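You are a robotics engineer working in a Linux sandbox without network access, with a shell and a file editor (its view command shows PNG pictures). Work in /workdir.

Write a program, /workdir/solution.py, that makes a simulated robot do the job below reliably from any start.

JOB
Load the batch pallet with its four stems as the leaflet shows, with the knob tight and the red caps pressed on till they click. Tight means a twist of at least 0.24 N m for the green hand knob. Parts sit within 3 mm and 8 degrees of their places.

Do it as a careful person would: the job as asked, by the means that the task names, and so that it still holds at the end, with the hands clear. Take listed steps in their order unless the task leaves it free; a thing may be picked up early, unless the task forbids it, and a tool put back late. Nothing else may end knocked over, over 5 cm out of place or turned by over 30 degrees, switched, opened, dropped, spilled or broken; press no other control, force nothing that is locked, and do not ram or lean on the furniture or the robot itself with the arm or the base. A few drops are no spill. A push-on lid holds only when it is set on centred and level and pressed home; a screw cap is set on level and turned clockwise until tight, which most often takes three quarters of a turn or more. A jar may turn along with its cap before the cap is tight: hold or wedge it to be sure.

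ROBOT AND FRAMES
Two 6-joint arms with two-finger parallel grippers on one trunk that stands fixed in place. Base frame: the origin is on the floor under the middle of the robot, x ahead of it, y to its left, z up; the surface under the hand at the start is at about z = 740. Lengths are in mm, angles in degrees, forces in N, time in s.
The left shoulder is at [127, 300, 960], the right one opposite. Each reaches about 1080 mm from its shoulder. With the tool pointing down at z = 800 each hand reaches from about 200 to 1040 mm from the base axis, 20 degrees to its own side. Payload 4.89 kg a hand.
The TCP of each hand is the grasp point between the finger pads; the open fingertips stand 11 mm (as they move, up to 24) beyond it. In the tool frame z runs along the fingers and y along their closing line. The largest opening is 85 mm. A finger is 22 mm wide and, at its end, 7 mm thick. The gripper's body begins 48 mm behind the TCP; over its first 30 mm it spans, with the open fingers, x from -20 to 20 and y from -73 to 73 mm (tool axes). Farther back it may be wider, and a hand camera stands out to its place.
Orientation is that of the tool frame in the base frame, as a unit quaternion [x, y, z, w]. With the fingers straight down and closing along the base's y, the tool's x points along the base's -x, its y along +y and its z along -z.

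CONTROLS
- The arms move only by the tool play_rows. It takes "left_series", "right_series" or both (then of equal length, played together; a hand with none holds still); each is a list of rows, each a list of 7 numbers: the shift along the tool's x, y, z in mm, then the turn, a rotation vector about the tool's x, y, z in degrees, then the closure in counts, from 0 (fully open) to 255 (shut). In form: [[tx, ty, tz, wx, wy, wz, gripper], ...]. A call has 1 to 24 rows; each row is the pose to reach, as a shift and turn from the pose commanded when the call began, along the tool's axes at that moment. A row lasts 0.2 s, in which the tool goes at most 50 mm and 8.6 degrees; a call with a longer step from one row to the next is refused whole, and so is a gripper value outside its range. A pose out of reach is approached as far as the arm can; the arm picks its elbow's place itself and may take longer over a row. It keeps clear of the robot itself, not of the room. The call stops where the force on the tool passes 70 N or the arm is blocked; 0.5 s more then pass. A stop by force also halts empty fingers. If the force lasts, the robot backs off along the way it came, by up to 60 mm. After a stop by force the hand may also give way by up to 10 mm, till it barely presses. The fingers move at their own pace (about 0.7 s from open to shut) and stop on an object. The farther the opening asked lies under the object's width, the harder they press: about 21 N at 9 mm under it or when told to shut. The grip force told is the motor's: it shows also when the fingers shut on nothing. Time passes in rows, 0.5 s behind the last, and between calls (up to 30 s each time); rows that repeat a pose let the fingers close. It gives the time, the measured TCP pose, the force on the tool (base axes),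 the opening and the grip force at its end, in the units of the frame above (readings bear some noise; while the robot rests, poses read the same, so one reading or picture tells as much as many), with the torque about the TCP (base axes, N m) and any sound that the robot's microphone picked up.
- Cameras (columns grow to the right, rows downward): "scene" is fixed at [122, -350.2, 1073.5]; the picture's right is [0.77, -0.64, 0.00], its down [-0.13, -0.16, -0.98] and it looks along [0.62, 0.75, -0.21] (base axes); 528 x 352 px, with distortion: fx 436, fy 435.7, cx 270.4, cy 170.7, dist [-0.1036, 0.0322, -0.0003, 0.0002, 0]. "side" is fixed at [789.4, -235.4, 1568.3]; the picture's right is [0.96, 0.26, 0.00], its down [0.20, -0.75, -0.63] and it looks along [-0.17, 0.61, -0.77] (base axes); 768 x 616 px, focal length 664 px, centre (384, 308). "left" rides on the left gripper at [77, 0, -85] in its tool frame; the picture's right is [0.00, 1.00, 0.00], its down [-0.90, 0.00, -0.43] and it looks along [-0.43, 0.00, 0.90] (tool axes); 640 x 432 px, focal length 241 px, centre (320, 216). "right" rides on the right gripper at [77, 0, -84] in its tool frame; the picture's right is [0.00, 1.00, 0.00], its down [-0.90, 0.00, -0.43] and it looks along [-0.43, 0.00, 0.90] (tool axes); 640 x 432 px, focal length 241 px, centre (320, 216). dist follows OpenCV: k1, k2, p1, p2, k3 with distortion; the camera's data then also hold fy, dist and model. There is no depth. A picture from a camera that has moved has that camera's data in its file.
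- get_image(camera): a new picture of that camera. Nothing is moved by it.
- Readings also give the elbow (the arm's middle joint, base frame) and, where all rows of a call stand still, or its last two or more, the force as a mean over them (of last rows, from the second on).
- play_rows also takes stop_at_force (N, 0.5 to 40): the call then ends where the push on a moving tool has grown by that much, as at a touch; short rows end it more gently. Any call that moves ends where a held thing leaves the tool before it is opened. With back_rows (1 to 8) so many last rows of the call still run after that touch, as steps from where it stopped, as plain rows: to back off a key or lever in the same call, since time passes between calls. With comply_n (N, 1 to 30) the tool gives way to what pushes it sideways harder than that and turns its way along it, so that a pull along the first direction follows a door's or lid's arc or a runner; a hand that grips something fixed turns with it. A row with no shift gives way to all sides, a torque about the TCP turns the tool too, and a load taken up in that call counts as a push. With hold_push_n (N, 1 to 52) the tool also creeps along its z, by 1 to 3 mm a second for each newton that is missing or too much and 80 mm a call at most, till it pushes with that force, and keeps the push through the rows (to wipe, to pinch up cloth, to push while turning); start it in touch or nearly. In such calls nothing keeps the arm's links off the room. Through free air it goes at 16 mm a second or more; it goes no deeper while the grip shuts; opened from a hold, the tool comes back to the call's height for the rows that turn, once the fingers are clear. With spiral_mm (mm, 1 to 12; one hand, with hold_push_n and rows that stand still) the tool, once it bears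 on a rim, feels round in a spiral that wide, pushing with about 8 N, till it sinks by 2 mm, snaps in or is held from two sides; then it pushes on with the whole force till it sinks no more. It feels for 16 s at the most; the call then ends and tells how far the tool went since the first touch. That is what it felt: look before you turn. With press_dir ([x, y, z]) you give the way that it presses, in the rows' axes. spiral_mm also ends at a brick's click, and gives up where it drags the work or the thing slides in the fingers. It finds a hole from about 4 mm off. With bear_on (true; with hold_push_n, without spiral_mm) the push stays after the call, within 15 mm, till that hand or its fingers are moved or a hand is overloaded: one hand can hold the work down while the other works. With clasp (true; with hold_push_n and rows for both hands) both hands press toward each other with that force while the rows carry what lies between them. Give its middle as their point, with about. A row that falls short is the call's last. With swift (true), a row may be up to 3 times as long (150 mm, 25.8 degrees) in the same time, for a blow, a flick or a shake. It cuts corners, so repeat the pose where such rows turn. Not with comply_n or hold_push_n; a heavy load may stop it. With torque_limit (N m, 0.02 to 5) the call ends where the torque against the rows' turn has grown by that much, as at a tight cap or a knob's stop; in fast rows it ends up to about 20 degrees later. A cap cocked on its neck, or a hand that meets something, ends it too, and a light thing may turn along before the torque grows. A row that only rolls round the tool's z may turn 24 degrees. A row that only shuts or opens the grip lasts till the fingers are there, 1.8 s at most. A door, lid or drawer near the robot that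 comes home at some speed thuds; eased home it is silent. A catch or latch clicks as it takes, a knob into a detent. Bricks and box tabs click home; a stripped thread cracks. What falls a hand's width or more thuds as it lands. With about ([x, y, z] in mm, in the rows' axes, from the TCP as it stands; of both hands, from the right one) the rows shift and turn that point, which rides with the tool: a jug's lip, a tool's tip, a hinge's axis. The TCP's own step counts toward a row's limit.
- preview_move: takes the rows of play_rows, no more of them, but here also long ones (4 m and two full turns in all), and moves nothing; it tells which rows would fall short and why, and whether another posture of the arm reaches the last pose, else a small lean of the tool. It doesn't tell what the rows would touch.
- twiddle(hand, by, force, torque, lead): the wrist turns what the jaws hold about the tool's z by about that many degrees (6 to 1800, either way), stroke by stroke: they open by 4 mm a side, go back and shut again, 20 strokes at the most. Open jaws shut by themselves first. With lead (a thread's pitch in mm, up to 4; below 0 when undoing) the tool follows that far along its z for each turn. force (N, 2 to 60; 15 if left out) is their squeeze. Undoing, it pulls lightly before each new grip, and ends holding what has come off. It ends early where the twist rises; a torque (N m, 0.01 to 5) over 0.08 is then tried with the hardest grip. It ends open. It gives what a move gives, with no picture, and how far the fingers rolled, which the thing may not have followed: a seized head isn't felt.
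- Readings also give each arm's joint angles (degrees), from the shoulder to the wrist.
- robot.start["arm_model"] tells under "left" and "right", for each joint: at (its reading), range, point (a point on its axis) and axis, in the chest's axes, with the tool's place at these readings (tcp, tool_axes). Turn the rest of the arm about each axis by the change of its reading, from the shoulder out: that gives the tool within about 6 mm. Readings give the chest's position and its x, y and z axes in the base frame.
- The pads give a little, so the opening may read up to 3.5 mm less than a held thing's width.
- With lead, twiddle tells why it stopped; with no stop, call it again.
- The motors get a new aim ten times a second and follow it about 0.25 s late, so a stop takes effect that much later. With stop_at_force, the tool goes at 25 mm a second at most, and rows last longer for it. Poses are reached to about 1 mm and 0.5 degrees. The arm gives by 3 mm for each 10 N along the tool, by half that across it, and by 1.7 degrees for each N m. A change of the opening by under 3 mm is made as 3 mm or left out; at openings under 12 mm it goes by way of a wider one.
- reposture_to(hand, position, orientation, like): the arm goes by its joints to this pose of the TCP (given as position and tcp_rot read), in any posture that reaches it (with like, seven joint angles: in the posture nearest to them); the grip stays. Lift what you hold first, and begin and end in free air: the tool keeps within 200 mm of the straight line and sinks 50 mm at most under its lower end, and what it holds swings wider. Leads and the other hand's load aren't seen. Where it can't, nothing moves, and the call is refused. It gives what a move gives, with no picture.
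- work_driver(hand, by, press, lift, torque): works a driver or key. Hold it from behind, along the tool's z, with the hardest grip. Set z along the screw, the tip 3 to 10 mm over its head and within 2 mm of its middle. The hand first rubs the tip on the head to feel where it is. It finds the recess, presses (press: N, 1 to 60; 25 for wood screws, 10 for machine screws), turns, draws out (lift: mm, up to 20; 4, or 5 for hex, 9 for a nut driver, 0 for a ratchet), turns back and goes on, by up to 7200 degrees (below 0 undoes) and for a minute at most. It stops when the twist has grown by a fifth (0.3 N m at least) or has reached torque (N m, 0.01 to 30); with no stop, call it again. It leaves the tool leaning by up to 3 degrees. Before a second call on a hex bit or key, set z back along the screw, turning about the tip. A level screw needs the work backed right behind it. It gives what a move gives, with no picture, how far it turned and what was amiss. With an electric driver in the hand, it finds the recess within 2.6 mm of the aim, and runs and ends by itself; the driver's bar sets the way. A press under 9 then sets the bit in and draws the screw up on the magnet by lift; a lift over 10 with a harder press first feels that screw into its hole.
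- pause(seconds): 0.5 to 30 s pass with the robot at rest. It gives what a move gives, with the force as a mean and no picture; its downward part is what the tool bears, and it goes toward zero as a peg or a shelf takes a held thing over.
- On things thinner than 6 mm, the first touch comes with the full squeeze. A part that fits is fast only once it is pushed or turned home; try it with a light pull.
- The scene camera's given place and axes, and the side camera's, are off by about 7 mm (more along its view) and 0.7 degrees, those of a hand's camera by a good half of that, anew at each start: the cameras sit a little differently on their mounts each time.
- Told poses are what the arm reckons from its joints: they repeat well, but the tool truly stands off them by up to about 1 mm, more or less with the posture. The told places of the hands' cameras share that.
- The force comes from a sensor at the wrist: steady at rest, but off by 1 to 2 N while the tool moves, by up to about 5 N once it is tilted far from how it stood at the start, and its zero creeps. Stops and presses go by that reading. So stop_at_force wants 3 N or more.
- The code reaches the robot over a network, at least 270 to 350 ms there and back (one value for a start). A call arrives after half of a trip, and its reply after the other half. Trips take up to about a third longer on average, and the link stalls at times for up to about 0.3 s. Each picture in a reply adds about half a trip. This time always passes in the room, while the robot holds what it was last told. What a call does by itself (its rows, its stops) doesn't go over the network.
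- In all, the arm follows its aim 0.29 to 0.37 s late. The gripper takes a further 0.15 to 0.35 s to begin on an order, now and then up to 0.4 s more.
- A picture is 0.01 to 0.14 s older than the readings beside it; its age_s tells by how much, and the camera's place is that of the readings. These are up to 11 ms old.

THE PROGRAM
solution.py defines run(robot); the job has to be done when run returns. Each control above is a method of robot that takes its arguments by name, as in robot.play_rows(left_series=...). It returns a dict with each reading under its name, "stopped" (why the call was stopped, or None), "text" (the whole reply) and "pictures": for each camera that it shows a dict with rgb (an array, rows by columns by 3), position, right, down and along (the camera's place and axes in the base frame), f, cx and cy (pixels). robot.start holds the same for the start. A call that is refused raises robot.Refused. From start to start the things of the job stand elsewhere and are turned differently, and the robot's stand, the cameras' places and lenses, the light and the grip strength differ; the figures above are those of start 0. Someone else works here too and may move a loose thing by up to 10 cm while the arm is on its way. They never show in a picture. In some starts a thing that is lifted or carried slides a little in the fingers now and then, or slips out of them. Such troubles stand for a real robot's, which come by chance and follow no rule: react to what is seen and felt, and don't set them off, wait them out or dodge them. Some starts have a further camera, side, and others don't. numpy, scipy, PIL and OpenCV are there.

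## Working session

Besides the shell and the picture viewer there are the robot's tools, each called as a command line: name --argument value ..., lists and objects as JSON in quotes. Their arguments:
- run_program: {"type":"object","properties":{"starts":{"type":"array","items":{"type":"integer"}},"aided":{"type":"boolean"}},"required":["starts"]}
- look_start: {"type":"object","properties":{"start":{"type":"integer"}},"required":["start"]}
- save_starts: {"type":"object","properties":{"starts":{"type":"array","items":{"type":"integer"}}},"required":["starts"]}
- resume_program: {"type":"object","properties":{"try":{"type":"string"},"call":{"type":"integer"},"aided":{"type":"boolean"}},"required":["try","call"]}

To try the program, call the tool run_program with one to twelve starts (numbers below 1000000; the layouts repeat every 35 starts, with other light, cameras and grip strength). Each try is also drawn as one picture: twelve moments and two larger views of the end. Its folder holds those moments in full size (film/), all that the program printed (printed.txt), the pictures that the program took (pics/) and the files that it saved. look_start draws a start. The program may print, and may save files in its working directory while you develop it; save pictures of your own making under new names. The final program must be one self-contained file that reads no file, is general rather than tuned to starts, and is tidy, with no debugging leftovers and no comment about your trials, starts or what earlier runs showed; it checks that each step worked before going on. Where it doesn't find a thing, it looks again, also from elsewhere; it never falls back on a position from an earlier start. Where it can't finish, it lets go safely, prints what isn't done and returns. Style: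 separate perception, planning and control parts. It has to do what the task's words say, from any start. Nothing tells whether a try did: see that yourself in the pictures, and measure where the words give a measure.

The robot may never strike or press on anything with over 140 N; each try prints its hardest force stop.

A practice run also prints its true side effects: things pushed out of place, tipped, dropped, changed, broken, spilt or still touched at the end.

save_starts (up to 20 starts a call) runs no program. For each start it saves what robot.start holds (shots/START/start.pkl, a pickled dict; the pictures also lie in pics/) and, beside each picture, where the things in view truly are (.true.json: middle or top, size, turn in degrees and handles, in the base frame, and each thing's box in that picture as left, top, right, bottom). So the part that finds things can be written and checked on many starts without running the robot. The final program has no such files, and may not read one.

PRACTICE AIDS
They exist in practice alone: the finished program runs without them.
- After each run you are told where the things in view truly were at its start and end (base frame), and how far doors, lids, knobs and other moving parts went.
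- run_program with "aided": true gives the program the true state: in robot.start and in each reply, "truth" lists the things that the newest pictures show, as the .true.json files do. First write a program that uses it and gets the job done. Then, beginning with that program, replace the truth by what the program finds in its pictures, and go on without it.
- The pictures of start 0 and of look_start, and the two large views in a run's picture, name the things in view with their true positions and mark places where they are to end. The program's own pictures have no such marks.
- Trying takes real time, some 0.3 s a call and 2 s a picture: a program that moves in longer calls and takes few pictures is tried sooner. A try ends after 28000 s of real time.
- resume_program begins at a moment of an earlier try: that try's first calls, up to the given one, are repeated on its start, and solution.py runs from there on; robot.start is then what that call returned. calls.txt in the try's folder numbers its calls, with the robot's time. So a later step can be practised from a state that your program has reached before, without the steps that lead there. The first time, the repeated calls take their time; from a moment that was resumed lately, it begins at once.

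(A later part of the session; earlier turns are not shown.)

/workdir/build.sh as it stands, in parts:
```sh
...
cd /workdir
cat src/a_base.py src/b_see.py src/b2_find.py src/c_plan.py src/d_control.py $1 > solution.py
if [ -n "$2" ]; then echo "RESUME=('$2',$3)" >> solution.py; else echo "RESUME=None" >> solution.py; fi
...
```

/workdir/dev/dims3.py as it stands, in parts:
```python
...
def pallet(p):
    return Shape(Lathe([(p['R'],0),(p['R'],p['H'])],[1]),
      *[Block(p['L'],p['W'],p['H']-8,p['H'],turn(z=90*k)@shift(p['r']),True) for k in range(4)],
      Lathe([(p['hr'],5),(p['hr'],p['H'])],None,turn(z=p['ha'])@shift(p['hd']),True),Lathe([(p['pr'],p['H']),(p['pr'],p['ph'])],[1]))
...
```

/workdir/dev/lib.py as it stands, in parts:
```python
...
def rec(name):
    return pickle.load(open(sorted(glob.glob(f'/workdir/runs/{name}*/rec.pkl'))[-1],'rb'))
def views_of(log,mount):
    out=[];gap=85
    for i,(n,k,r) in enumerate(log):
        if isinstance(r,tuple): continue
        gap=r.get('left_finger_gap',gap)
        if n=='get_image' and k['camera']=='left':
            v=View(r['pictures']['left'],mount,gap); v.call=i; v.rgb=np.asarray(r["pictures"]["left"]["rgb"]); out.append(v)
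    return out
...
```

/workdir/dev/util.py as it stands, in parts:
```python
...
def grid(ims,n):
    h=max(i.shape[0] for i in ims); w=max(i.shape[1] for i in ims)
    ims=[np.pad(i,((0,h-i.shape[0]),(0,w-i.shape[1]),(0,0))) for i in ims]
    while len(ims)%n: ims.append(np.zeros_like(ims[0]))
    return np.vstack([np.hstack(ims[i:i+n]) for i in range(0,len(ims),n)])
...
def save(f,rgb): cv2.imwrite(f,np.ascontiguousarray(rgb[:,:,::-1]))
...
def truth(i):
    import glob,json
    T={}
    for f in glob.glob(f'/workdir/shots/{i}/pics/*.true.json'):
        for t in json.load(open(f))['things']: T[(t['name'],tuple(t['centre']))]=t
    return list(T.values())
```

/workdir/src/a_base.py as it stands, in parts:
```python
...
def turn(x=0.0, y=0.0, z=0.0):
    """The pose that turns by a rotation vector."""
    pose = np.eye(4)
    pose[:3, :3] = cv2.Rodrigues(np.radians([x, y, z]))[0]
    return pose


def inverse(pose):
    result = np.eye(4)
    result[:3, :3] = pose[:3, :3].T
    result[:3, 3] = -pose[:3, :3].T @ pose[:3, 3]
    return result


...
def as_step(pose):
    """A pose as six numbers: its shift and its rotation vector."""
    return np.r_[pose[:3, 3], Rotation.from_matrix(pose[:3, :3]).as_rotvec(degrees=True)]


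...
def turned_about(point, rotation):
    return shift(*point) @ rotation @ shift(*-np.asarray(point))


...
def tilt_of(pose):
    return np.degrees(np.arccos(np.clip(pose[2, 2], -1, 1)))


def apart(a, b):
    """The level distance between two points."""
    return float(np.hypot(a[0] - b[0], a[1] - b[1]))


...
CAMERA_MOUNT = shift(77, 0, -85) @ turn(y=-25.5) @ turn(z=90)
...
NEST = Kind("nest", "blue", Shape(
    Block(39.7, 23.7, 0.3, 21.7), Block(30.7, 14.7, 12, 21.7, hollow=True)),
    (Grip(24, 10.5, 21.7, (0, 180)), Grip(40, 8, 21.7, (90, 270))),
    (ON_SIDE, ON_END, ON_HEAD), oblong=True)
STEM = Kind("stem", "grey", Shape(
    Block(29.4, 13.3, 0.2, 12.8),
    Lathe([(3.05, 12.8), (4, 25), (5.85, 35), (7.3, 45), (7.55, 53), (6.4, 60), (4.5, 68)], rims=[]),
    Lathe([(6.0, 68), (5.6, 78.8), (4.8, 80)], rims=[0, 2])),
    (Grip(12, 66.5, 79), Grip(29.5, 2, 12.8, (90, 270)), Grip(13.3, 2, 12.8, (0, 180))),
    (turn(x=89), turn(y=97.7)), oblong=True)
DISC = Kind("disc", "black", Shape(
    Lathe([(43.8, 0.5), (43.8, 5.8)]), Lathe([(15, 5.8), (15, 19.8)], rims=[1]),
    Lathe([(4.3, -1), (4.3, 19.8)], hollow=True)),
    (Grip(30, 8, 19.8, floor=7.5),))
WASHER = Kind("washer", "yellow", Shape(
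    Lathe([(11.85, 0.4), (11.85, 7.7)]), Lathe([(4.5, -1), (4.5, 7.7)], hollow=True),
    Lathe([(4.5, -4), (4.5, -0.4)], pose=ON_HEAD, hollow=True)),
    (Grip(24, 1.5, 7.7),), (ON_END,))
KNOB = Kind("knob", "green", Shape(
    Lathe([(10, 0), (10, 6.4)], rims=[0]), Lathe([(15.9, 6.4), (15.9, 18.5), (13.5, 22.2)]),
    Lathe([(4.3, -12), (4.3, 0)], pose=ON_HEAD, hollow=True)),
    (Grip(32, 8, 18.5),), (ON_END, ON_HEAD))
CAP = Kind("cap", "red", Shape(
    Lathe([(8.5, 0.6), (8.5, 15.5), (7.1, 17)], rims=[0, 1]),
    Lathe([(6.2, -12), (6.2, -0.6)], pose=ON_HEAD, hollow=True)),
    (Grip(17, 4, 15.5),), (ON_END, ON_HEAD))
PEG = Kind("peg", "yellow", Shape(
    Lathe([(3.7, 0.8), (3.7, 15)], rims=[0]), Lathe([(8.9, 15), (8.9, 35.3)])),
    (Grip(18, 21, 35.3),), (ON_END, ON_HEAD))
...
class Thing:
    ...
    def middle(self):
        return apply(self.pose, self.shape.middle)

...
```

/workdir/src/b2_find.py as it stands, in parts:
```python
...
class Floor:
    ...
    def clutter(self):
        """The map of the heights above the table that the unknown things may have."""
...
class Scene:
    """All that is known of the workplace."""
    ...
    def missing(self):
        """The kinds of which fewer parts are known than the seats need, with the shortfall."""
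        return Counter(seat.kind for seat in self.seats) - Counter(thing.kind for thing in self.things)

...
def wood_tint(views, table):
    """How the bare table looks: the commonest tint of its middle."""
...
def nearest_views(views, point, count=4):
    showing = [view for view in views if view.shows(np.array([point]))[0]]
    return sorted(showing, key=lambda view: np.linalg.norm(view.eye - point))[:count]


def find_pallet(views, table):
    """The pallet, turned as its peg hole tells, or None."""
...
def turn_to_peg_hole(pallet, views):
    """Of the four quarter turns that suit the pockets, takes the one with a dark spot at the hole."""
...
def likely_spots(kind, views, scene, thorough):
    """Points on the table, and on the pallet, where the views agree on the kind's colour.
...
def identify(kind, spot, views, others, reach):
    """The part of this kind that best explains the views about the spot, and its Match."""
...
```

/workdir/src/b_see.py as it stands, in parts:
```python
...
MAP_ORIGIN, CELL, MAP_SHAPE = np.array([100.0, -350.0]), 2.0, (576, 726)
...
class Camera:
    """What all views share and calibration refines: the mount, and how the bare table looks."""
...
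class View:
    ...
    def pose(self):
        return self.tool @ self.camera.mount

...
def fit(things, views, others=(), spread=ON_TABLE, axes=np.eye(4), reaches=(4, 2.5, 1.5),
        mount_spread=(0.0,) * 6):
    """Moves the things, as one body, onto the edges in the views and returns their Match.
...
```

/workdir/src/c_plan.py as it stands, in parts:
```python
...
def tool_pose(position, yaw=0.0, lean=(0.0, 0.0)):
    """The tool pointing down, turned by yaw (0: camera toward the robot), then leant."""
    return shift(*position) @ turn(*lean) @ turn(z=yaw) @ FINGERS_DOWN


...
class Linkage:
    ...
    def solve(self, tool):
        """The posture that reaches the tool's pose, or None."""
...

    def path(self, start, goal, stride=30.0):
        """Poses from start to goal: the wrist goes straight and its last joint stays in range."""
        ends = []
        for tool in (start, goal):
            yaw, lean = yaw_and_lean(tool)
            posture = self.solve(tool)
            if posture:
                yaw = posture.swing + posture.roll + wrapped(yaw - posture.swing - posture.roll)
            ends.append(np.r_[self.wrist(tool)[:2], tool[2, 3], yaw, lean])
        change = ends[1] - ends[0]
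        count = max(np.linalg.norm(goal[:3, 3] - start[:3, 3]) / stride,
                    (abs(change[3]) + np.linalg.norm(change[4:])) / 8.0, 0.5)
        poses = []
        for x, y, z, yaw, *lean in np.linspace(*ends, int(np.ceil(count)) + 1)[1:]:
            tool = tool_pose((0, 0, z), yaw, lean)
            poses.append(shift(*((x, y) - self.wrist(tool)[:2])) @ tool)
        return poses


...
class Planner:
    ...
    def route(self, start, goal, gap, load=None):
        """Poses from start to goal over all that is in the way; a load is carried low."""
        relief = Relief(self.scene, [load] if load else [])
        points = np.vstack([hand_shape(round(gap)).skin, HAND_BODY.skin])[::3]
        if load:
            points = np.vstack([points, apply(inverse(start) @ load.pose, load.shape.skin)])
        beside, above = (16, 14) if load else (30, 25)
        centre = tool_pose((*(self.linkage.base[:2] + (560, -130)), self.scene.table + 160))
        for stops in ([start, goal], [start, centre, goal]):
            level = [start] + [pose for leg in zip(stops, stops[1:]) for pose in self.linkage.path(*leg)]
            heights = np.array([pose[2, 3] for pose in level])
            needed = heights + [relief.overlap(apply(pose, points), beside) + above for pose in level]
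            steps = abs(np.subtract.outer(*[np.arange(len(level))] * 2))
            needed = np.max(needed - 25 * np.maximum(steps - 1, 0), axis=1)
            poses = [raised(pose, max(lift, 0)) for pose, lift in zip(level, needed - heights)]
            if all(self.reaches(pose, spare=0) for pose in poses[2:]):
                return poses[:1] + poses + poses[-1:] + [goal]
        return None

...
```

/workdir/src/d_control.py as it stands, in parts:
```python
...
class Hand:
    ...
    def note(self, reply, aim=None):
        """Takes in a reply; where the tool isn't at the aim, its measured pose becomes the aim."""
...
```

View /workdir/runs/016_start13/film.png

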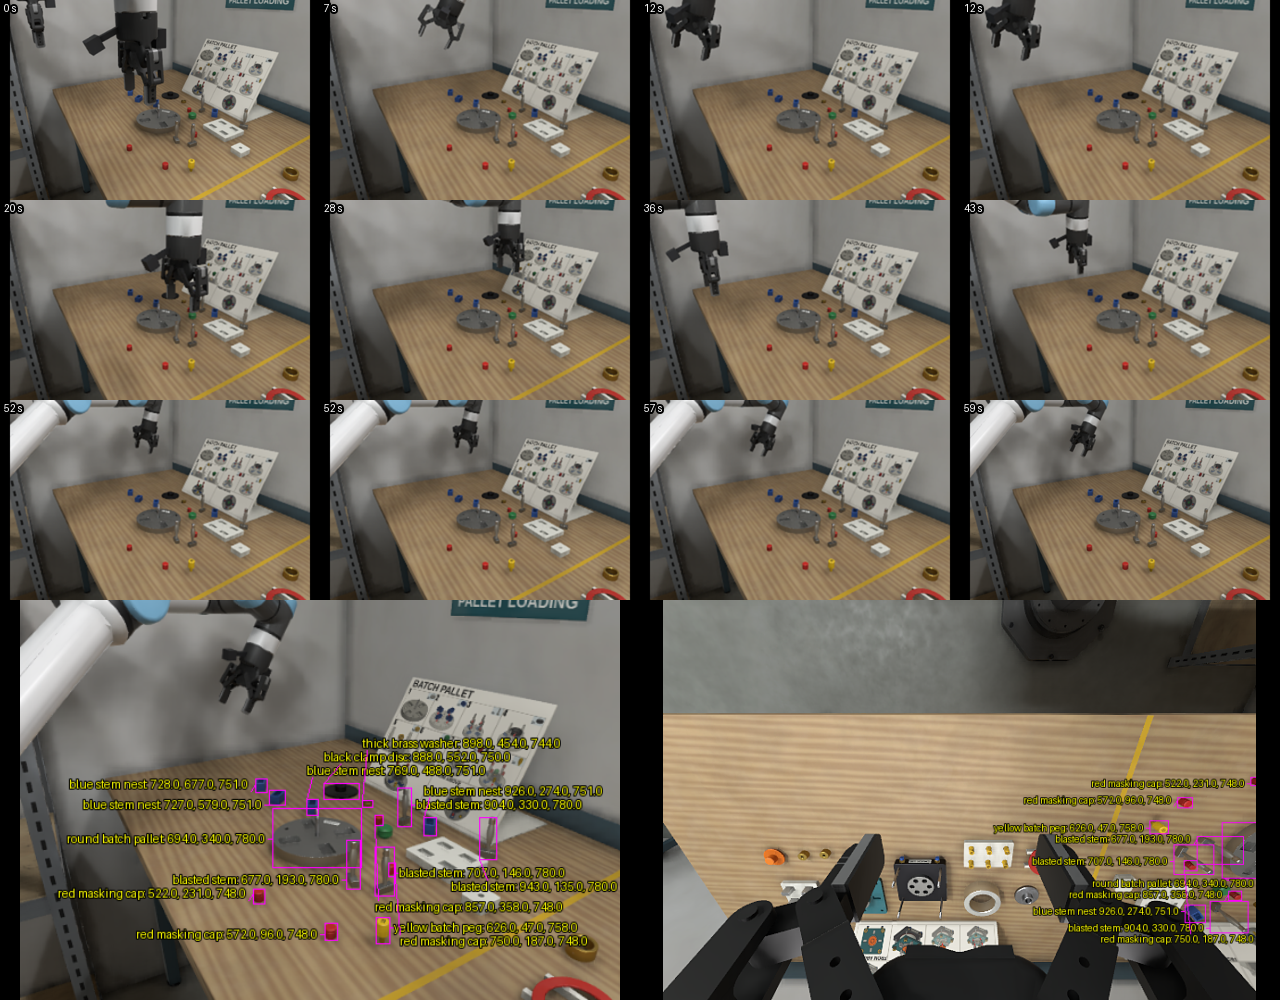

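```bash
cd /workdir; python3 - <<'E'
import re
s=open('src/c_plan.py').read()
old=s[s.index("        centre = tool_pose((*(self.linkage.base[:2] + (560, -130))"):s.index("            level = [start] + [pose for leg")]
new='''        centre = tool_pose((*(self.linkage.base[:2] + (560, -130)), self.scene.table + 160))
        ways = [[]] + [[self.linkage.swung_in(end, most) for end in (start, goal)] for most in (20, 12, 0)]
        for way in ways + [[ways[2][0], centre, ways[2][1]]]:
            stops = [start, *way, goal]
'''
s=s.replace(old,new)
s=s.replace('''    def path(self, start, goal, stride=30.0):''','''    def swung_in(self, tool, most):
        """The tool's pose once the whole arm has turned, if need be, to swing no farther left."""
        posture = self.solve(tool)
        return turned_about(self.base, turn(z=min(most - posture.swing, 0) if posture else 0)) @ tool

    def path(self, start, goal, stride=30.0):''')
open('src/c_plan.py','w').write(s)
E
cat > dev/t_find.py <<'E'
exec(open('/workdir/dev/lib.py').read())
import time
NAMES={'blue stem nest':NEST,'blasted stem':STEM,'black clamp disc':DISC,'thick brass washer':WASHER,'yellow batch peg':PEG,'red masking cap':CAP}
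_dbg=dbg
def setup(name):
    log=rec(name); cam=Camera(); V=views_of(log,cam); S=Scene(); S.table=740.5
    C=V[-3:]; V=V[3:-3]
    cam.wood=wood_tint(V,740); S.pallet=find_pallet(V,S.table)
    m=fit([S.pallet],C+nearest_views(V,S.pallet.middle,6),spread=(5,5,.05,0,0,10),reaches=(9,7,5,3,2,1.5),mount_spread=(6,6,6,1,1,1))
    turn_to_peg_hole(S.pallet,C)
    print(name,m,as_step(inverse(CAMERA_MOUNT)@cam.mount).round(1),S.pallet.pose[:3,3].round(1),round(S.pallet.yaw,1))
    for v in V+C: S.floor.note(v,S.table,S.things)
    return S,V+C
if __name__=='__main__':
  for name in sys.argv[1:]:
    dbg=lambda *a:None
    S,V=setup(name); T=[t for t in truth(int(name.split('start')[1])%35) if t['name'] in NAMES]
    t0=time.time()
    for kind in (DISC,NEST,CAP,KNOB,PEG,WASHER,STEM):
        spots=likely_spots(kind,V,S,False); out=[]
        for sp in spots:
            vs=nearest_views(V,sp+(0,0,10))
            th,m=identify(kind,sp,vs,S.things,10)
            d=min([(apart(th.middle,t['centre']),t['name']) for t in T if NAMES[t['name']] is kind],default=(-1,''))[0]
            out.append(f"{m.share:.2f}/{m.count}{'T' if tilt_of(th.pose)>20 else ''}"+(f" e{d:.1f}" if d<6 else f" FALSE{th.middle[:2].round()}"))
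            if m.share>.72: S.loose.append(th)
        print('  ',kind.name,'; '.join(out))
    print('  time',round(time.time()-t0,1),{k.name:v for k,v in S.missing().items()})
E
python3 dev/t_find.py 015_start0 015_start3 016_start4 016_start16 016_start34
```

```text
015_start0 Match(share=0.9082154291587128, count=3313) [-0.7 -1.1  1.8  0.1 -0.1 -0.2] [764.9 433.9 740.5] -21.0Traceback (most recent call last):
  File "/workdir/dev/t_find.py", line 23, in <module>
    th,m=identify(kind,sp,vs,S.things,10)
         ~~~~~~~~^^^^^^^^^^^^^^^^^^^^^^^^
  File "/workdir/src/b2_find.py", line 202, in identify
    results = [seek(kind, rest_poses(kind, upright, spot), shifts_within(reach), views, others)]
               ~~~~^^^^^^^^^^^^^^^^^^^^^^^^^^^^^^^^^^^^^^^^^^^^^^^^^^^^^^^^^^^^^^^^^^^^^^^^^^^^
  File "/workdir/src/b_see.py", line 243, in seek
    met, count = zip(*(view.matches([Thing(kind, pose)], others, shifts) for view in views))
    ^^^^^^^^^^
ValueError: not enough values to unpack (expected 2, got 0)
```

```bash
cd /workdir; sed -i 's/^            th,m=identify/            if not vs: out.append(f"noview{sp.round()}"); continue\n            th,m=identify/' dev/t_find.py; python3 dev/t_find.py 015_start0 015_start3 016_start4 016_start16 016_start34
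cat > dev/t_floor.py <<'E'
__name__='x'
exec(open('/workdir/dev/t_find.py').read())
dbg=lambda *a:None
ims=[]
for name in sys.argv[1:]:
    S,V=setup(name)
    c=S.floor.clutter()
    im=np.zeros((*MAP_SHAPE,3),np.uint8); im[S.floor.bare]=(150,110,60); im[c>0]=(0,0,120); im[...,2]=np.where(c>0,np.clip(100+c*.6,0,255),im[...,2]); im[...,1]=np.where(c>30,100,im[...,1])
    ims.append(im[::-1,::-1])
save('/workdir/dev/a.png',grid(ims,2))
E
python3 dev/t_floor.py 015_start0 016_start4 016_start16 016_start34
```

```text
015_start0 Match(share=0.9082154291587128, count=3313) [-0.7 -1.1  1.8  0.1 -0.1 -0.2] [764.9 433.9 740.5] -21.0
   disc 0.17/124 FALSE[192. 939.]; 0.14/191 FALSE[224. 956.]; noview[218. 597. 740.]; 0.21/113 FALSE[230. 618.]; 0.21/183 FALSE[230. 571.]; 0.15/213 FALSE[220. 906.]; 0.24/195 FALSE[230. 521.]; 0.11/268 FALSE[234. 847.]; 0.12/268 FALSE[250. 822.]; 0.13/322 FALSE[261. 833.]; 0.11/318 FALSE[270. 252.]; 0.13/393 FALSE[297. 619.]; 0.09/303 FALSE[295. 481.]; 0.10/305 FALSE[325. 465.]; 0.10/448 FALSE[322. 384.]; 0.18/558 FALSE[565. 664.]; 0.18/545 FALSE[598. 663.]; 0.08/430 FALSE[ 755. 1019.]; 0.91/654 e1.2; 0.13/625 FALSE[790. 171.]; 0.34/425 FALSE[ 822. -168.]; 0.21/413 FALSE[ 824. -187.]; 0.16/610 FALSE[840. 172.]; 0.18/633 FALSE[840. 225.]; 0.17/365 FALSE[ 966. -250.]; 0.14/324 FALSE[1019. 1010.]; 0.22/338 FALSE[1157. -138.]
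   nest 0.96/347 e0.3; 0.97/291 e0.7; 0.98/385 e1.4; 0.98/302 e0.9
   cap 0.98/127 e1.0; 0.88/112 e0.9; 1.00/98 e0.7; 0.98/98 e0.8
   knob 0.91/241 e-1.0
   peg 0.30/210T FALSE[595. 468.]; 0.87/159 e0.6; 0.53/70T FALSE[ 641. -258.]; 0.49/83T FALSE[ 645. -333.]; 0.50/79T FALSE[ 640. -299.]; 0.43/121T FALSE[ 692. -270.]; 0.51/73T FALSE[ 691. -314.]; 0.50/69T FALSE[ 696. -347.]; 0.55/164T FALSE[798. -74.]; 0.35/126T FALSE[1125.  234.]; 0.41/132T FALSE[1196.  567.]
   washer 0.92/221 e0.4; 0.54/75T FALSE[ 645. -246.]; 0.62/78T FALSE[ 650. -332.]; 0.62/66T FALSE[ 650. -289.]; 0.51/145T FALSE[ 699. -255.]; 0.67/72T FALSE[ 694. -290.]; 0.67/66T FALSE[ 693. -332.]; 0.35/108 FALSE[1122.  213.]; 0.37/127 FALSE[1203.  566.]
   stem 0.37/39T FALSE[224. 378.]; 0.24/194T FALSE[332. 395.]; 0.24/188T FALSE[330. 653.]; 0.30/191T FALSE[296. 264.]; 0.24/268T FALSE[331. 274.]; 0.39/228T FALSE[300. 614.]; 0.26/191T FALSE[345. 426.]; 0.30/271T FALSE[343. 302.]; 0.28/200T FALSE[345. 401.]; 0.29/218T FALSE[343. 223.]; 0.94/289 e1.0; 0.43/266T FALSE[ 660. -113.]; 0.34/196T FALSE[ 664. -217.]; 0.42/275T FALSE[ 662. -115.]; 0.91/335 e0.7; 0.89/313 e0.7; 0.37/228T FALSE[ 688. -158.]; 0.45/283T FALSE[ 701. -113.]; 0.27/302T FALSE[779.  78.]; 0.30/126T FALSE[ 795. -339.]; 0.32/213T FALSE[ 815. -168.]; 0.94/288 e0.8; 0.21/196T FALSE[1100.   90.]; 0.29/199T FALSE[1096.  731.]; 0.26/160T FALSE[1116. -109.]
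  time 48.5 {}
015_start3 Match(share=0.896233425193543, count=3156) [ 0.5 -0.3 -8.8  0.1  0.3 -0.1] [748.2 419.6 740.5] -104.9
   disc 0.21/106 FALSE[111. 618.]; 0.19/105 FALSE[113. 649.]; 0.18/114 FALSE[184. 602.]; 0.18/118 FALSE[212. 560.]; 0.14/221 FALSE[220. 626.]; 0.17/123 FALSE[192. 640.]; 0.07/197 FALSE[204. 925.]; 0.21/114 FALSE[207. 988.]; 0.13/112 FALSE[219. 496.]; 0.14/217 FALSE[226. 941.]; 0.15/317 FALSE[227. 574.]; 0.11/223 FALSE[229. 889.]; 0.12/342 FALSE[236. 590.]; 0.14/368 FALSE[238. 540.]; 0.10/374 FALSE[324.   4.]; 0.12/366 FALSE[322.  39.]; 0.10/357 FALSE[298.  51.]; 0.13/371 FALSE[297.  67.]; 0.12/391 FALSE[297. 116.]; 0.09/417 FALSE[322. 117.]; 0.15/393 FALSE[298. 131.]; 0.11/411 FALSE[321. 154.]; 0.11/379 FALSE[298. 158.]; 0.12/317 FALSE[297. 239.]; 0.10/370 FALSE[321.  72.]; 0.09/381 FALSE[300.  91.]; 0.10/409 FALSE[324. 106.]; 0.12/500 FALSE[324. 313.]; 0.12/410 FALSE[321. 154.]; 0.10/374 FALSE[321.  74.]; 0.11/523 FALSE[324. 325.]; 0.11/412 FALSE[324. 116.]; 0.10/418 FALSE[325. 119.]; 0.11/369 FALSE[324. 217.]; 0.07/128 FALSE[ 324. -260.]; 0.08/447 FALSE[340. 498.]; 0.07/228 FALSE[ 384. 1015.]; 0.27/456 FALSE[ 697. -152.]; 0.08/404 FALSE[ 742. 1015.]; 0.12/572 FALSE[790. 167.]; 0.92/605 e0.6; 0.10/387 FALSE[ 799. 1015.]; 0.26/412 FALSE[ 814. -174.]; 0.27/413 FALSE[ 814. -177.]; 0.11/303 FALSE[ 823. 1015.]; 0.20/413 FALSE[ 821. -184.]; 0.18/597 FALSE[840. 226.]; 0.20/549 FALSE[841. 168.]; 0.17/358 FALSE[ 966. -261.]; 0.16/359 FALSE[961. 644.]; 0.15/407 FALSE[1008.  623.]; 0.14/329 FALSE[1002. 1019.]; 0.13/391 FALSE[1042.  645.]; 0.12/315 FALSE[1069. 1026.]; 0.13/418 FALSE[1048.  712.]; 0.16/366 FALSE[1069.  772.]; 0.14/388 FALSE[1093.  742.]; 0.13/362 FALSE[1138.  846.]; 0.14/344 FALSE[1119.  912.]
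   nest 0.97/339 e0.8; 0.96/391 e0.1; 0.99/327 e1.2; 0.97/302 e0.9; 0.52/245T FALSE[961. 554.]
   cap 0.99/106 e0.9; 0.97/127 e0.3; 0.98/125 e0.7; 0.99/94 e1.4
   knob 0.92/292 e-1.0
   peg 0.53/79T FALSE[ 638. -257.]; 0.51/83T FALSE[ 646. -337.]; 0.51/73T FALSE[ 643. -306.]; 0.39/86T FALSE[ 695. -300.]; 0.46/125T FALSE[ 695. -247.]; 0.89/181 e1.2; 0.46/80T FALSE[ 696. -350.]; 0.36/205T FALSE[775. 680.]; 0.52/154T FALSE[792. -70.]; 0.27/117 FALSE[1159.  629.]
   washer 0.47/80T FALSE[ 645. -245.]; 0.66/71T FALSE[ 651. -334.]; 0.62/66T FALSE[ 651. -291.]; 0.46/99T FALSE[ 689. -290.]; 0.52/113T FALSE[ 689. -244.]; 0.69/66T FALSE[ 694. -333.]; 0.92/196 e0.4; 0.35/124T FALSE[1156.  622.]
   stem 0.28/66T FALSE[206. 214.]; 0.31/114T FALSE[227. 263.]; 0.26/254T FALSE[244. 457.]; 0.24/247T FALSE[255. 473.]; 0.30/299T FALSE[343. 300.]; 0.30/254T FALSE[299. 498.]; 0.32/252T FALSE[299. 500.]; 0.32/254T FALSE[299. 500.]; 0.32/191T FALSE[296. 258.]; 0.32/254T FALSE[299. 500.]; 0.32/191T FALSE[296. 257.]; 0.33/191T FALSE[296. 258.]; 0.30/270T FALSE[332. 275.]; 0.32/256T FALSE[296. 258.]; 0.34/184T FALSE[343. 223.]; 0.32/253T FALSE[343. 269.]; 0.29/252T FALSE[343. 429.]; 0.32/226T FALSE[344. 221.]; 0.27/284T FALSE[345. 423.]; 0.35/181T FALSE[343. 242.]; 0.28/251T FALSE[339. 539.]; 0.92/350 e0.5; 0.94/266 e1.3; 0.33/199T FALSE[ 665. -218.]; 0.42/260T FALSE[ 663. -117.]; 0.42/293T FALSE[ 658. -115.]; 0.86/314 e0.7; 0.36/223T FALSE[ 688. -163.]; 0.48/278T FALSE[ 702. -115.]; 0.29/288T FALSE[780.  77.]; 0.31/174 FALSE[ 814. -301.]; 0.34/219T FALSE[ 805. -141.]; 0.93/310 e0.6; 0.21/207T FALSE[1014.  155.]; 0.23/145 FALSE[1125.  -73.]; 0.23/148 FALSE[1127.  -55.]; 0.24/128T FALSE[1098.  -28.]; 0.22/105T FALSE[1095.   56.]
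  time 71.8 {}
016_start4 Match(share=0.9361960873069975, count=3069) [-0.6  6.1 -3.5  0.2  0.4  0.1] [823.5 372.8 740.5] -72.6
   disc noview[189. 765. 740.]; 0.25/89 FALSE[217. 681.]; 0.10/105 FALSE[246. 848.]; 0.31/97 FALSE[225. 620.]; 0.21/166 FALSE[227. 503.]; 0.24/263 FALSE[250. 505.]; 0.23/260 FALSE[250. 483.]; 0.21/172 FALSE[265. 950.]; 0.25/259 FALSE[249. 467.]; 0.20/268 FALSE[251. 492.]; 0.21/251 FALSE[249. 553.]; 0.22/285 FALSE[255. 465.]; 0.15/308 FALSE[264. 451.]; 0.19/263 FALSE[250. 481.]; 0.21/260 FALSE[252. 541.]; 0.13/133 FALSE[256. 824.]; 0.15/329 FALSE[267. 437.]; 0.19/290 FALSE[257. 466.]; 0.19/326 FALSE[269. 469.]; 0.20/335 FALSE[280. 509.]; 0.10/487 FALSE[345. 326.]; 0.14/129 FALSE[ 367. -263.]; 0.07/164 FALSE[374. -85.]; 0.13/116 FALSE[ 373. -292.]; 0.09/290 FALSE[372. 593.]; 0.21/82 FALSE[ 371. -319.]; 0.11/339 FALSE[371. 620.]; 0.13/344 FALSE[382. 585.]; 0.12/234 FALSE[380. 835.]; 0.12/280 FALSE[689. 956.]; 0.23/396 FALSE[ 739. -200.]; 0.20/445 FALSE[ 747. -131.]; 0.94/604 e1.3; 0.15/602 FALSE[840. 121.]; 0.28/373 FALSE[ 862. -222.]; 0.26/371 FALSE[ 863. -223.]; 0.22/549 FALSE[891. 120.]; 0.24/576 FALSE[891. 179.]; 0.28/443 FALSE[987. 516.]; 0.21/260 FALSE[1008. -304.]; 0.13/373 FALSE[1172.  755.]; 0.17/351 FALSE[1178.  726.]
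   nest 0.99/395 e0.4; 0.95/259 e0.7; 0.94/323 e1.2; 0.97/337 e0.8
   cap 0.97/100 e0.5; 0.99/123 e0.2; 0.98/103 e0.8; 1.00/90 e1.0
   knob 0.43/150T e-1.0; 0.49/154T e-1.0; 0.42/143T e-1.0; 0.50/157T e-1.0; 0.92/175 e-1.0
   peg 0.47/74T FALSE[ 693. -311.]; 0.48/81T FALSE[ 692. -352.]; 0.48/91T FALSE[ 744. -314.]; 0.43/76T FALSE[ 733. -346.]; 0.53/139T FALSE[ 847. -127.]; 0.94/140 e1.1; 0.50/159T FALSE[912. 691.]; 0.50/158T FALSE[975. 480.]; 0.38/130 FALSE[993. 241.]
   washer 0.48/72T FALSE[ 698. -301.]; 0.73/65T FALSE[ 699. -341.]; 0.48/106T FALSE[ 739. -298.]; 0.59/66T FALSE[ 745. -342.]; 0.99/140 e1.6; 0.54/195T FALSE[993. 468.]; 0.37/146T FALSE[991. 238.]
   stem 0.35/103T FALSE[247. 200.]; 0.37/45T FALSE[217. 208.]; 0.25/138T FALSE[250. 261.]; 0.69/65T FALSE[278. 645.]; 0.67/70T FALSE[277. 645.]; 0.68/56T FALSE[270. 709.]; 0.53/113T FALSE[276. 652.]; 0.33/242T FALSE[285. 397.]; 0.18/252T FALSE[290. 375.]; 0.19/272T FALSE[283. 354.]; 0.36/236T FALSE[294. 416.]; 0.36/245T FALSE[292. 397.]; 0.75/33 FALSE[ 366. -308.]; 0.41/135T FALSE[387. 858.]; 0.95/310 e0.2; 0.89/370 e0.6; 0.33/77T FALSE[ 695. -336.]; 0.41/191T FALSE[ 734. -213.]; 0.53/219T FALSE[ 707. -165.]; 0.39/224T FALSE[ 727. -156.]; 0.39/215T FALSE[ 728. -156.]; 0.44/191T FALSE[ 734. -213.]; 0.92/361 e0.4; 0.34/225T FALSE[796.  15.]; 0.36/195T FALSE[ 853. -209.]; 0.32/151T FALSE[ 853. -334.]; 0.34/95T FALSE[1023. -310.]; 0.56/249 e0.8; 0.30/139T FALSE[1062.   21.]; 0.32/161T FALSE[1062.   21.]
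  time 55.7 {}
016_start16 Match(share=0.8848684380040255, count=3124) [  2.3   4.1 -10.5   0.    0.    0. ] [727.9 404.4 740.5] -73.6
   disc 0.16/120 FALSE[195. 899.]; 0.29/135 FALSE[214. 539.]; 0.28/140 FALSE[214. 527.]; 0.19/363 FALSE[248. 315.]; 0.08/369 FALSE[277.  26.]; 0.12/298 FALSE[261. 491.]; 0.09/308 FALSE[283. 859.]; 0.08/364 FALSE[268. 778.]; 0.14/395 FALSE[278.  91.]; 0.11/373 FALSE[278. 477.]; 0.11/456 FALSE[277. 520.]; 0.07/365 FALSE[297. 790.]; 0.07/352 FALSE[283. 814.]; 0.19/505 FALSE[647. -83.]; 0.92/542 e0.8; 0.16/659 FALSE[741. 227.]; 0.11/563 FALSE[743. 167.]; 0.30/411 FALSE[ 765. -177.]; 0.25/420 FALSE[ 772. -170.]; 0.23/412 FALSE[ 770. -182.]; 0.12/561 FALSE[791. 169.]; 0.16/641 FALSE[791. 227.]; 0.10/376 FALSE[ 832. 1016.]; 0.10/368 FALSE[ 867. 1025.]; 0.20/361 FALSE[ 914. -263.]; 0.12/398 FALSE[ 897. 1016.]; 0.10/271 FALSE[1016. -228.]; 0.12/323 FALSE[1055. 1004.]; 0.13/256 FALSE[1073. -194.]; 0.24/290 FALSE[1107.  580.]
   nest 0.97/361 e0.6; 0.99/347 e1.1; 0.97/358 e1.2; 1.00/283 e1.6
   cap 0.95/132 e0.9; 0.99/105 e1.5; 0.99/84 e1.4; 0.97/97 e1.0; 0.27/78 FALSE[1105.  535.]
   knob 0.87/264 e-1.0
   peg 0.45/62 FALSE[ 601. -335.]; 0.42/81T FALSE[ 594. -311.]; 0.56/37T FALSE[ 595. -245.]; 0.44/149T FALSE[622. 714.]; 0.49/68T FALSE[ 647. -269.]; 0.57/84T FALSE[ 648. -348.]; 0.55/51T FALSE[ 646. -289.]; 0.47/149T FALSE[739. -69.]; 0.51/160T FALSE[745. -78.]; 0.82/181T e1.5; 0.26/140T FALSE[1063.   93.]; 0.50/106T FALSE[1069.  210.]; 0.29/114T FALSE[1107.  536.]
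   washer 0.68/72T FALSE[ 600. -333.]; 0.56/71T FALSE[ 600. -289.]; 0.75/44T FALSE[ 600. -247.]; 0.95/166 e1.1; 0.52/109T FALSE[ 638. -246.]; 0.67/71T FALSE[ 643. -333.]; 0.58/63T FALSE[ 644. -292.]; 0.46/157T FALSE[754. -76.]; 0.25/140T FALSE[1054.   84.]; 0.58/86T FALSE[1058.  212.]; 0.24/123T FALSE[1103.  531.]
   stem 0.36/76T FALSE[224. 241.]; 0.36/216T FALSE[286. 248.]; 0.38/184T FALSE[286. 201.]; 0.35/187T FALSE[286. 213.]; 0.86/391 e1.0; 0.90/351 e0.7; 0.82/411 e1.2; 0.55/212T FALSE[ 607. -116.]; 0.91/277 e1.1; 0.39/132T FALSE[ 617. -210.]; 0.43/245T FALSE[ 623. -130.]; 0.47/265T FALSE[ 651. -114.]; 0.39/206T FALSE[ 656. -149.]; 0.32/227T FALSE[ 761. -139.]; 0.36/291T FALSE[776.  46.]; 0.30/121T FALSE[ 831. -314.]; 0.18/95T FALSE[1071. -137.]; 0.14/95T FALSE[1080.  944.]
  time 39.9 {}
016_start34 Match(share=0.9230603481142118, count=3224) [ 0.1 -1.5  5.   0.2  0.2 -0.6] [633.7 407.7 740.5] 175.1
   disc 0.12/134 FALSE[234. 881.]; 0.11/224 FALSE[228. 827.]; 0.10/283 FALSE[230.  94.]; 0.13/195 FALSE[230. 218.]; 0.23/70 FALSE[220. 257.]; 0.14/200 FALSE[230. 406.]; 0.12/203 FALSE[230. 553.]; 0.14/279 FALSE[228. 670.]; 0.11/224 FALSE[231.  -3.]; 0.20/89 FALSE[215.  59.]; 0.08/253 FALSE[231. 177.]; 0.10/247 FALSE[230. 233.]; 0.10/129 FALSE[228. 845.]; 0.09/128 FALSE[ 286. 1017.]; 0.91/614 e0.7; 0.07/221 FALSE[ 433. 1014.]; 0.21/450 FALSE[598. -81.]; 0.31/371 FALSE[ 711. -177.]; 0.27/409 FALSE[ 721. -164.]; 0.32/371 FALSE[ 712. -177.]; 0.17/644 FALSE[716. 230.]; 0.13/579 FALSE[759. 168.]; 0.12/410 FALSE[ 760. 1026.]; 0.12/374 FALSE[ 790. 1016.]; 0.11/411 FALSE[ 832. 1016.]; 0.17/292 FALSE[ 861. -263.]; 0.09/378 FALSE[ 862. 1015.]; 0.08/296 FALSE[ 899. 1016.]; 0.11/196 FALSE[ 988. -330.]; 0.15/281 FALSE[1024. -162.]; 0.16/239 FALSE[1056. -324.]; 0.11/394 FALSE[1027.  -72.];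 0.16/374 FALSE[1024.  191.]; 0.16/408 FALSE[1067.  725.]; 0.21/371 FALSE[1073.  611.]; 0.22/376 FALSE[1112.  460.]
   nest 0.98/375 e1.4; 0.94/332 e1.1; 0.96/290 e0.8; 0.96/345 e0.8
   cap 0.99/125 e1.2; 0.96/138 e0.9; 0.98/116 e0.3; 0.98/116 e0.3
   knob 0.89/283 e-1.0
   peg 0.59/76T FALSE[ 542. -299.]; 0.49/87T FALSE[ 544. -233.]; 0.57/31T FALSE[ 563. -332.]; 0.41/155 FALSE[562. 719.]; 0.55/48T FALSE[ 592. -348.]; 0.55/79T FALSE[ 594. -314.]; 0.49/75T FALSE[ 594. -268.]; 0.93/171 e0.7; 0.45/186T FALSE[697. -75.]; 0.44/125T FALSE[1105.  504.]
   washer 0.54/78T FALSE[ 555. -289.]; 0.57/80T FALSE[ 547. -246.]; 0.89/33T FALSE[ 554. -332.]; 0.90/199 e1.5; 0.71/59T FALSE[ 591. -334.]; 0.61/72T FALSE[ 593. -291.]; 0.60/79T FALSE[ 594. -249.]; 0.42/134T FALSE[1117.  499.]
   stem 0.34/92T FALSE[203. 660.]; 0.65/53T FALSE[202. 387.]; 0.50/55T FALSE[202. 530.]; 0.42/66T FALSE[200. 676.]; 0.57/79T FALSE[202. 277.]; 0.87/233 e1.0; 0.90/374 e1.2; 0.47/186T FALSE[ 564. -113.]; 0.34/148T FALSE[ 556. -217.]; 0.45/155T FALSE[ 578. -143.]; 0.40/133T FALSE[ 604. -148.]; 0.56/209T FALSE[ 603. -113.]; 0.72/313T e0.7; 0.35/199T FALSE[ 717. -166.]; 0.81/431 e0.6; 0.24/82T FALSE[1017. -352.]; 0.41/157T FALSE[998. 388.]; 0.27/133T FALSE[1030. -183.]; 0.28/124T FALSE[1033. 1022.]; 0.37/155T FALSE[1134.  527.]
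  time 34.6 {'stem': 1}Traceback (most recent call last):
  File "/workdir/dev/t_floor.py", line 2, in <module>
    exec(open('/workdir/dev/t_find.py').read())
    ~~~~^^^^^^^^^^^^^^^^^^^^^^^^^^^^^^^^^^^^^^^
  File "<string>", line 1, in <module>
  File "<string>", line 3, in <module>
  File "/workdir/src/a_base.py", line 340, in <module>
    @dataclass(eq=False)
     ~~~~~~~~~^^^^^^^^^^
    return _process_class(cls, init, repr, eq, order, unsafe_hash,
                          frozen, match_args, kw_only, slots,
                          weakref_slot)
    and _is_type(type, cls, dataclasses, dataclasses.KW_ONLY,
        ~~~~~~~~^^^^^^^^^^^^^^^^^^^^^^^^^^^^^^^^^^^^^^^^^^^^^
                 _is_kw_only))):
                 ^^^^^^^^^^^^
    ns = sys.modules.get(cls.__module__).__dict__
         ^^^^^^^^^^^^^^^^^^^^^^^^^^^^^^^^^^^^^^^^
AttributeError: 'NoneType' object has no attribute '__dict__'. Did you mean: '__dir__'?
```

View /workdir/dev/a.png

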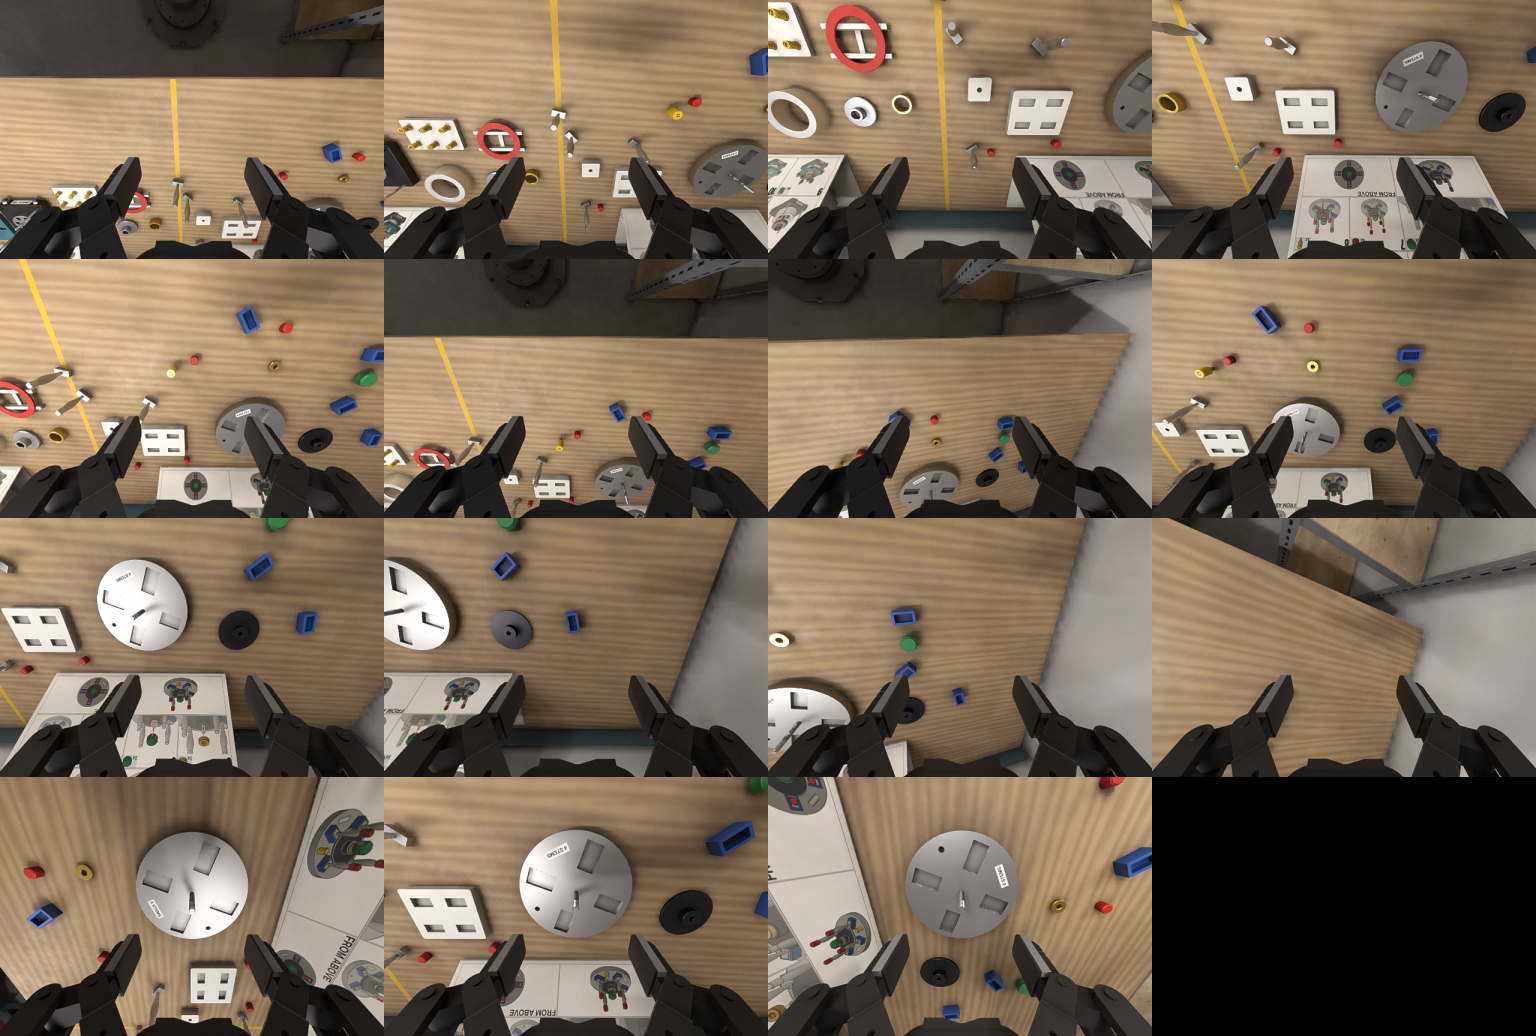

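```bash
cd /workdir; sed -i "1d" dev/t_floor.py; sed -i "s|^exec(open('/workdir/dev/t_find.py').read())|exec(open('/workdir/dev/t_find.py').read().split('if __name__')[0])|" dev/t_floor.py; python3 dev/t_floor.py 015_start0 016_start4 016_start16 016_start34
```

```text
015_start0 Match(share=0.9082154291587128, count=3313) [-0.7 -1.1  1.8  0.1 -0.1 -0.2] [764.9 433.9 740.5] -21.0
016_start4 Match(share=0.9361960873069975, count=3069) [-0.6  6.1 -3.5  0.2  0.4  0.1] [823.5 372.8 740.5] -72.6
016_start16 Match(share=0.8848684380040255, count=3124) [  2.3   4.1 -10.5   0.    0.    0. ] [727.9 404.4 740.5] -73.6
016_start34 Match(share=0.9230603481142118, count=3224) [ 0.1 -1.5  5.   0.2  0.2 -0.6] [633.7 407.7 740.5] 175.1
```

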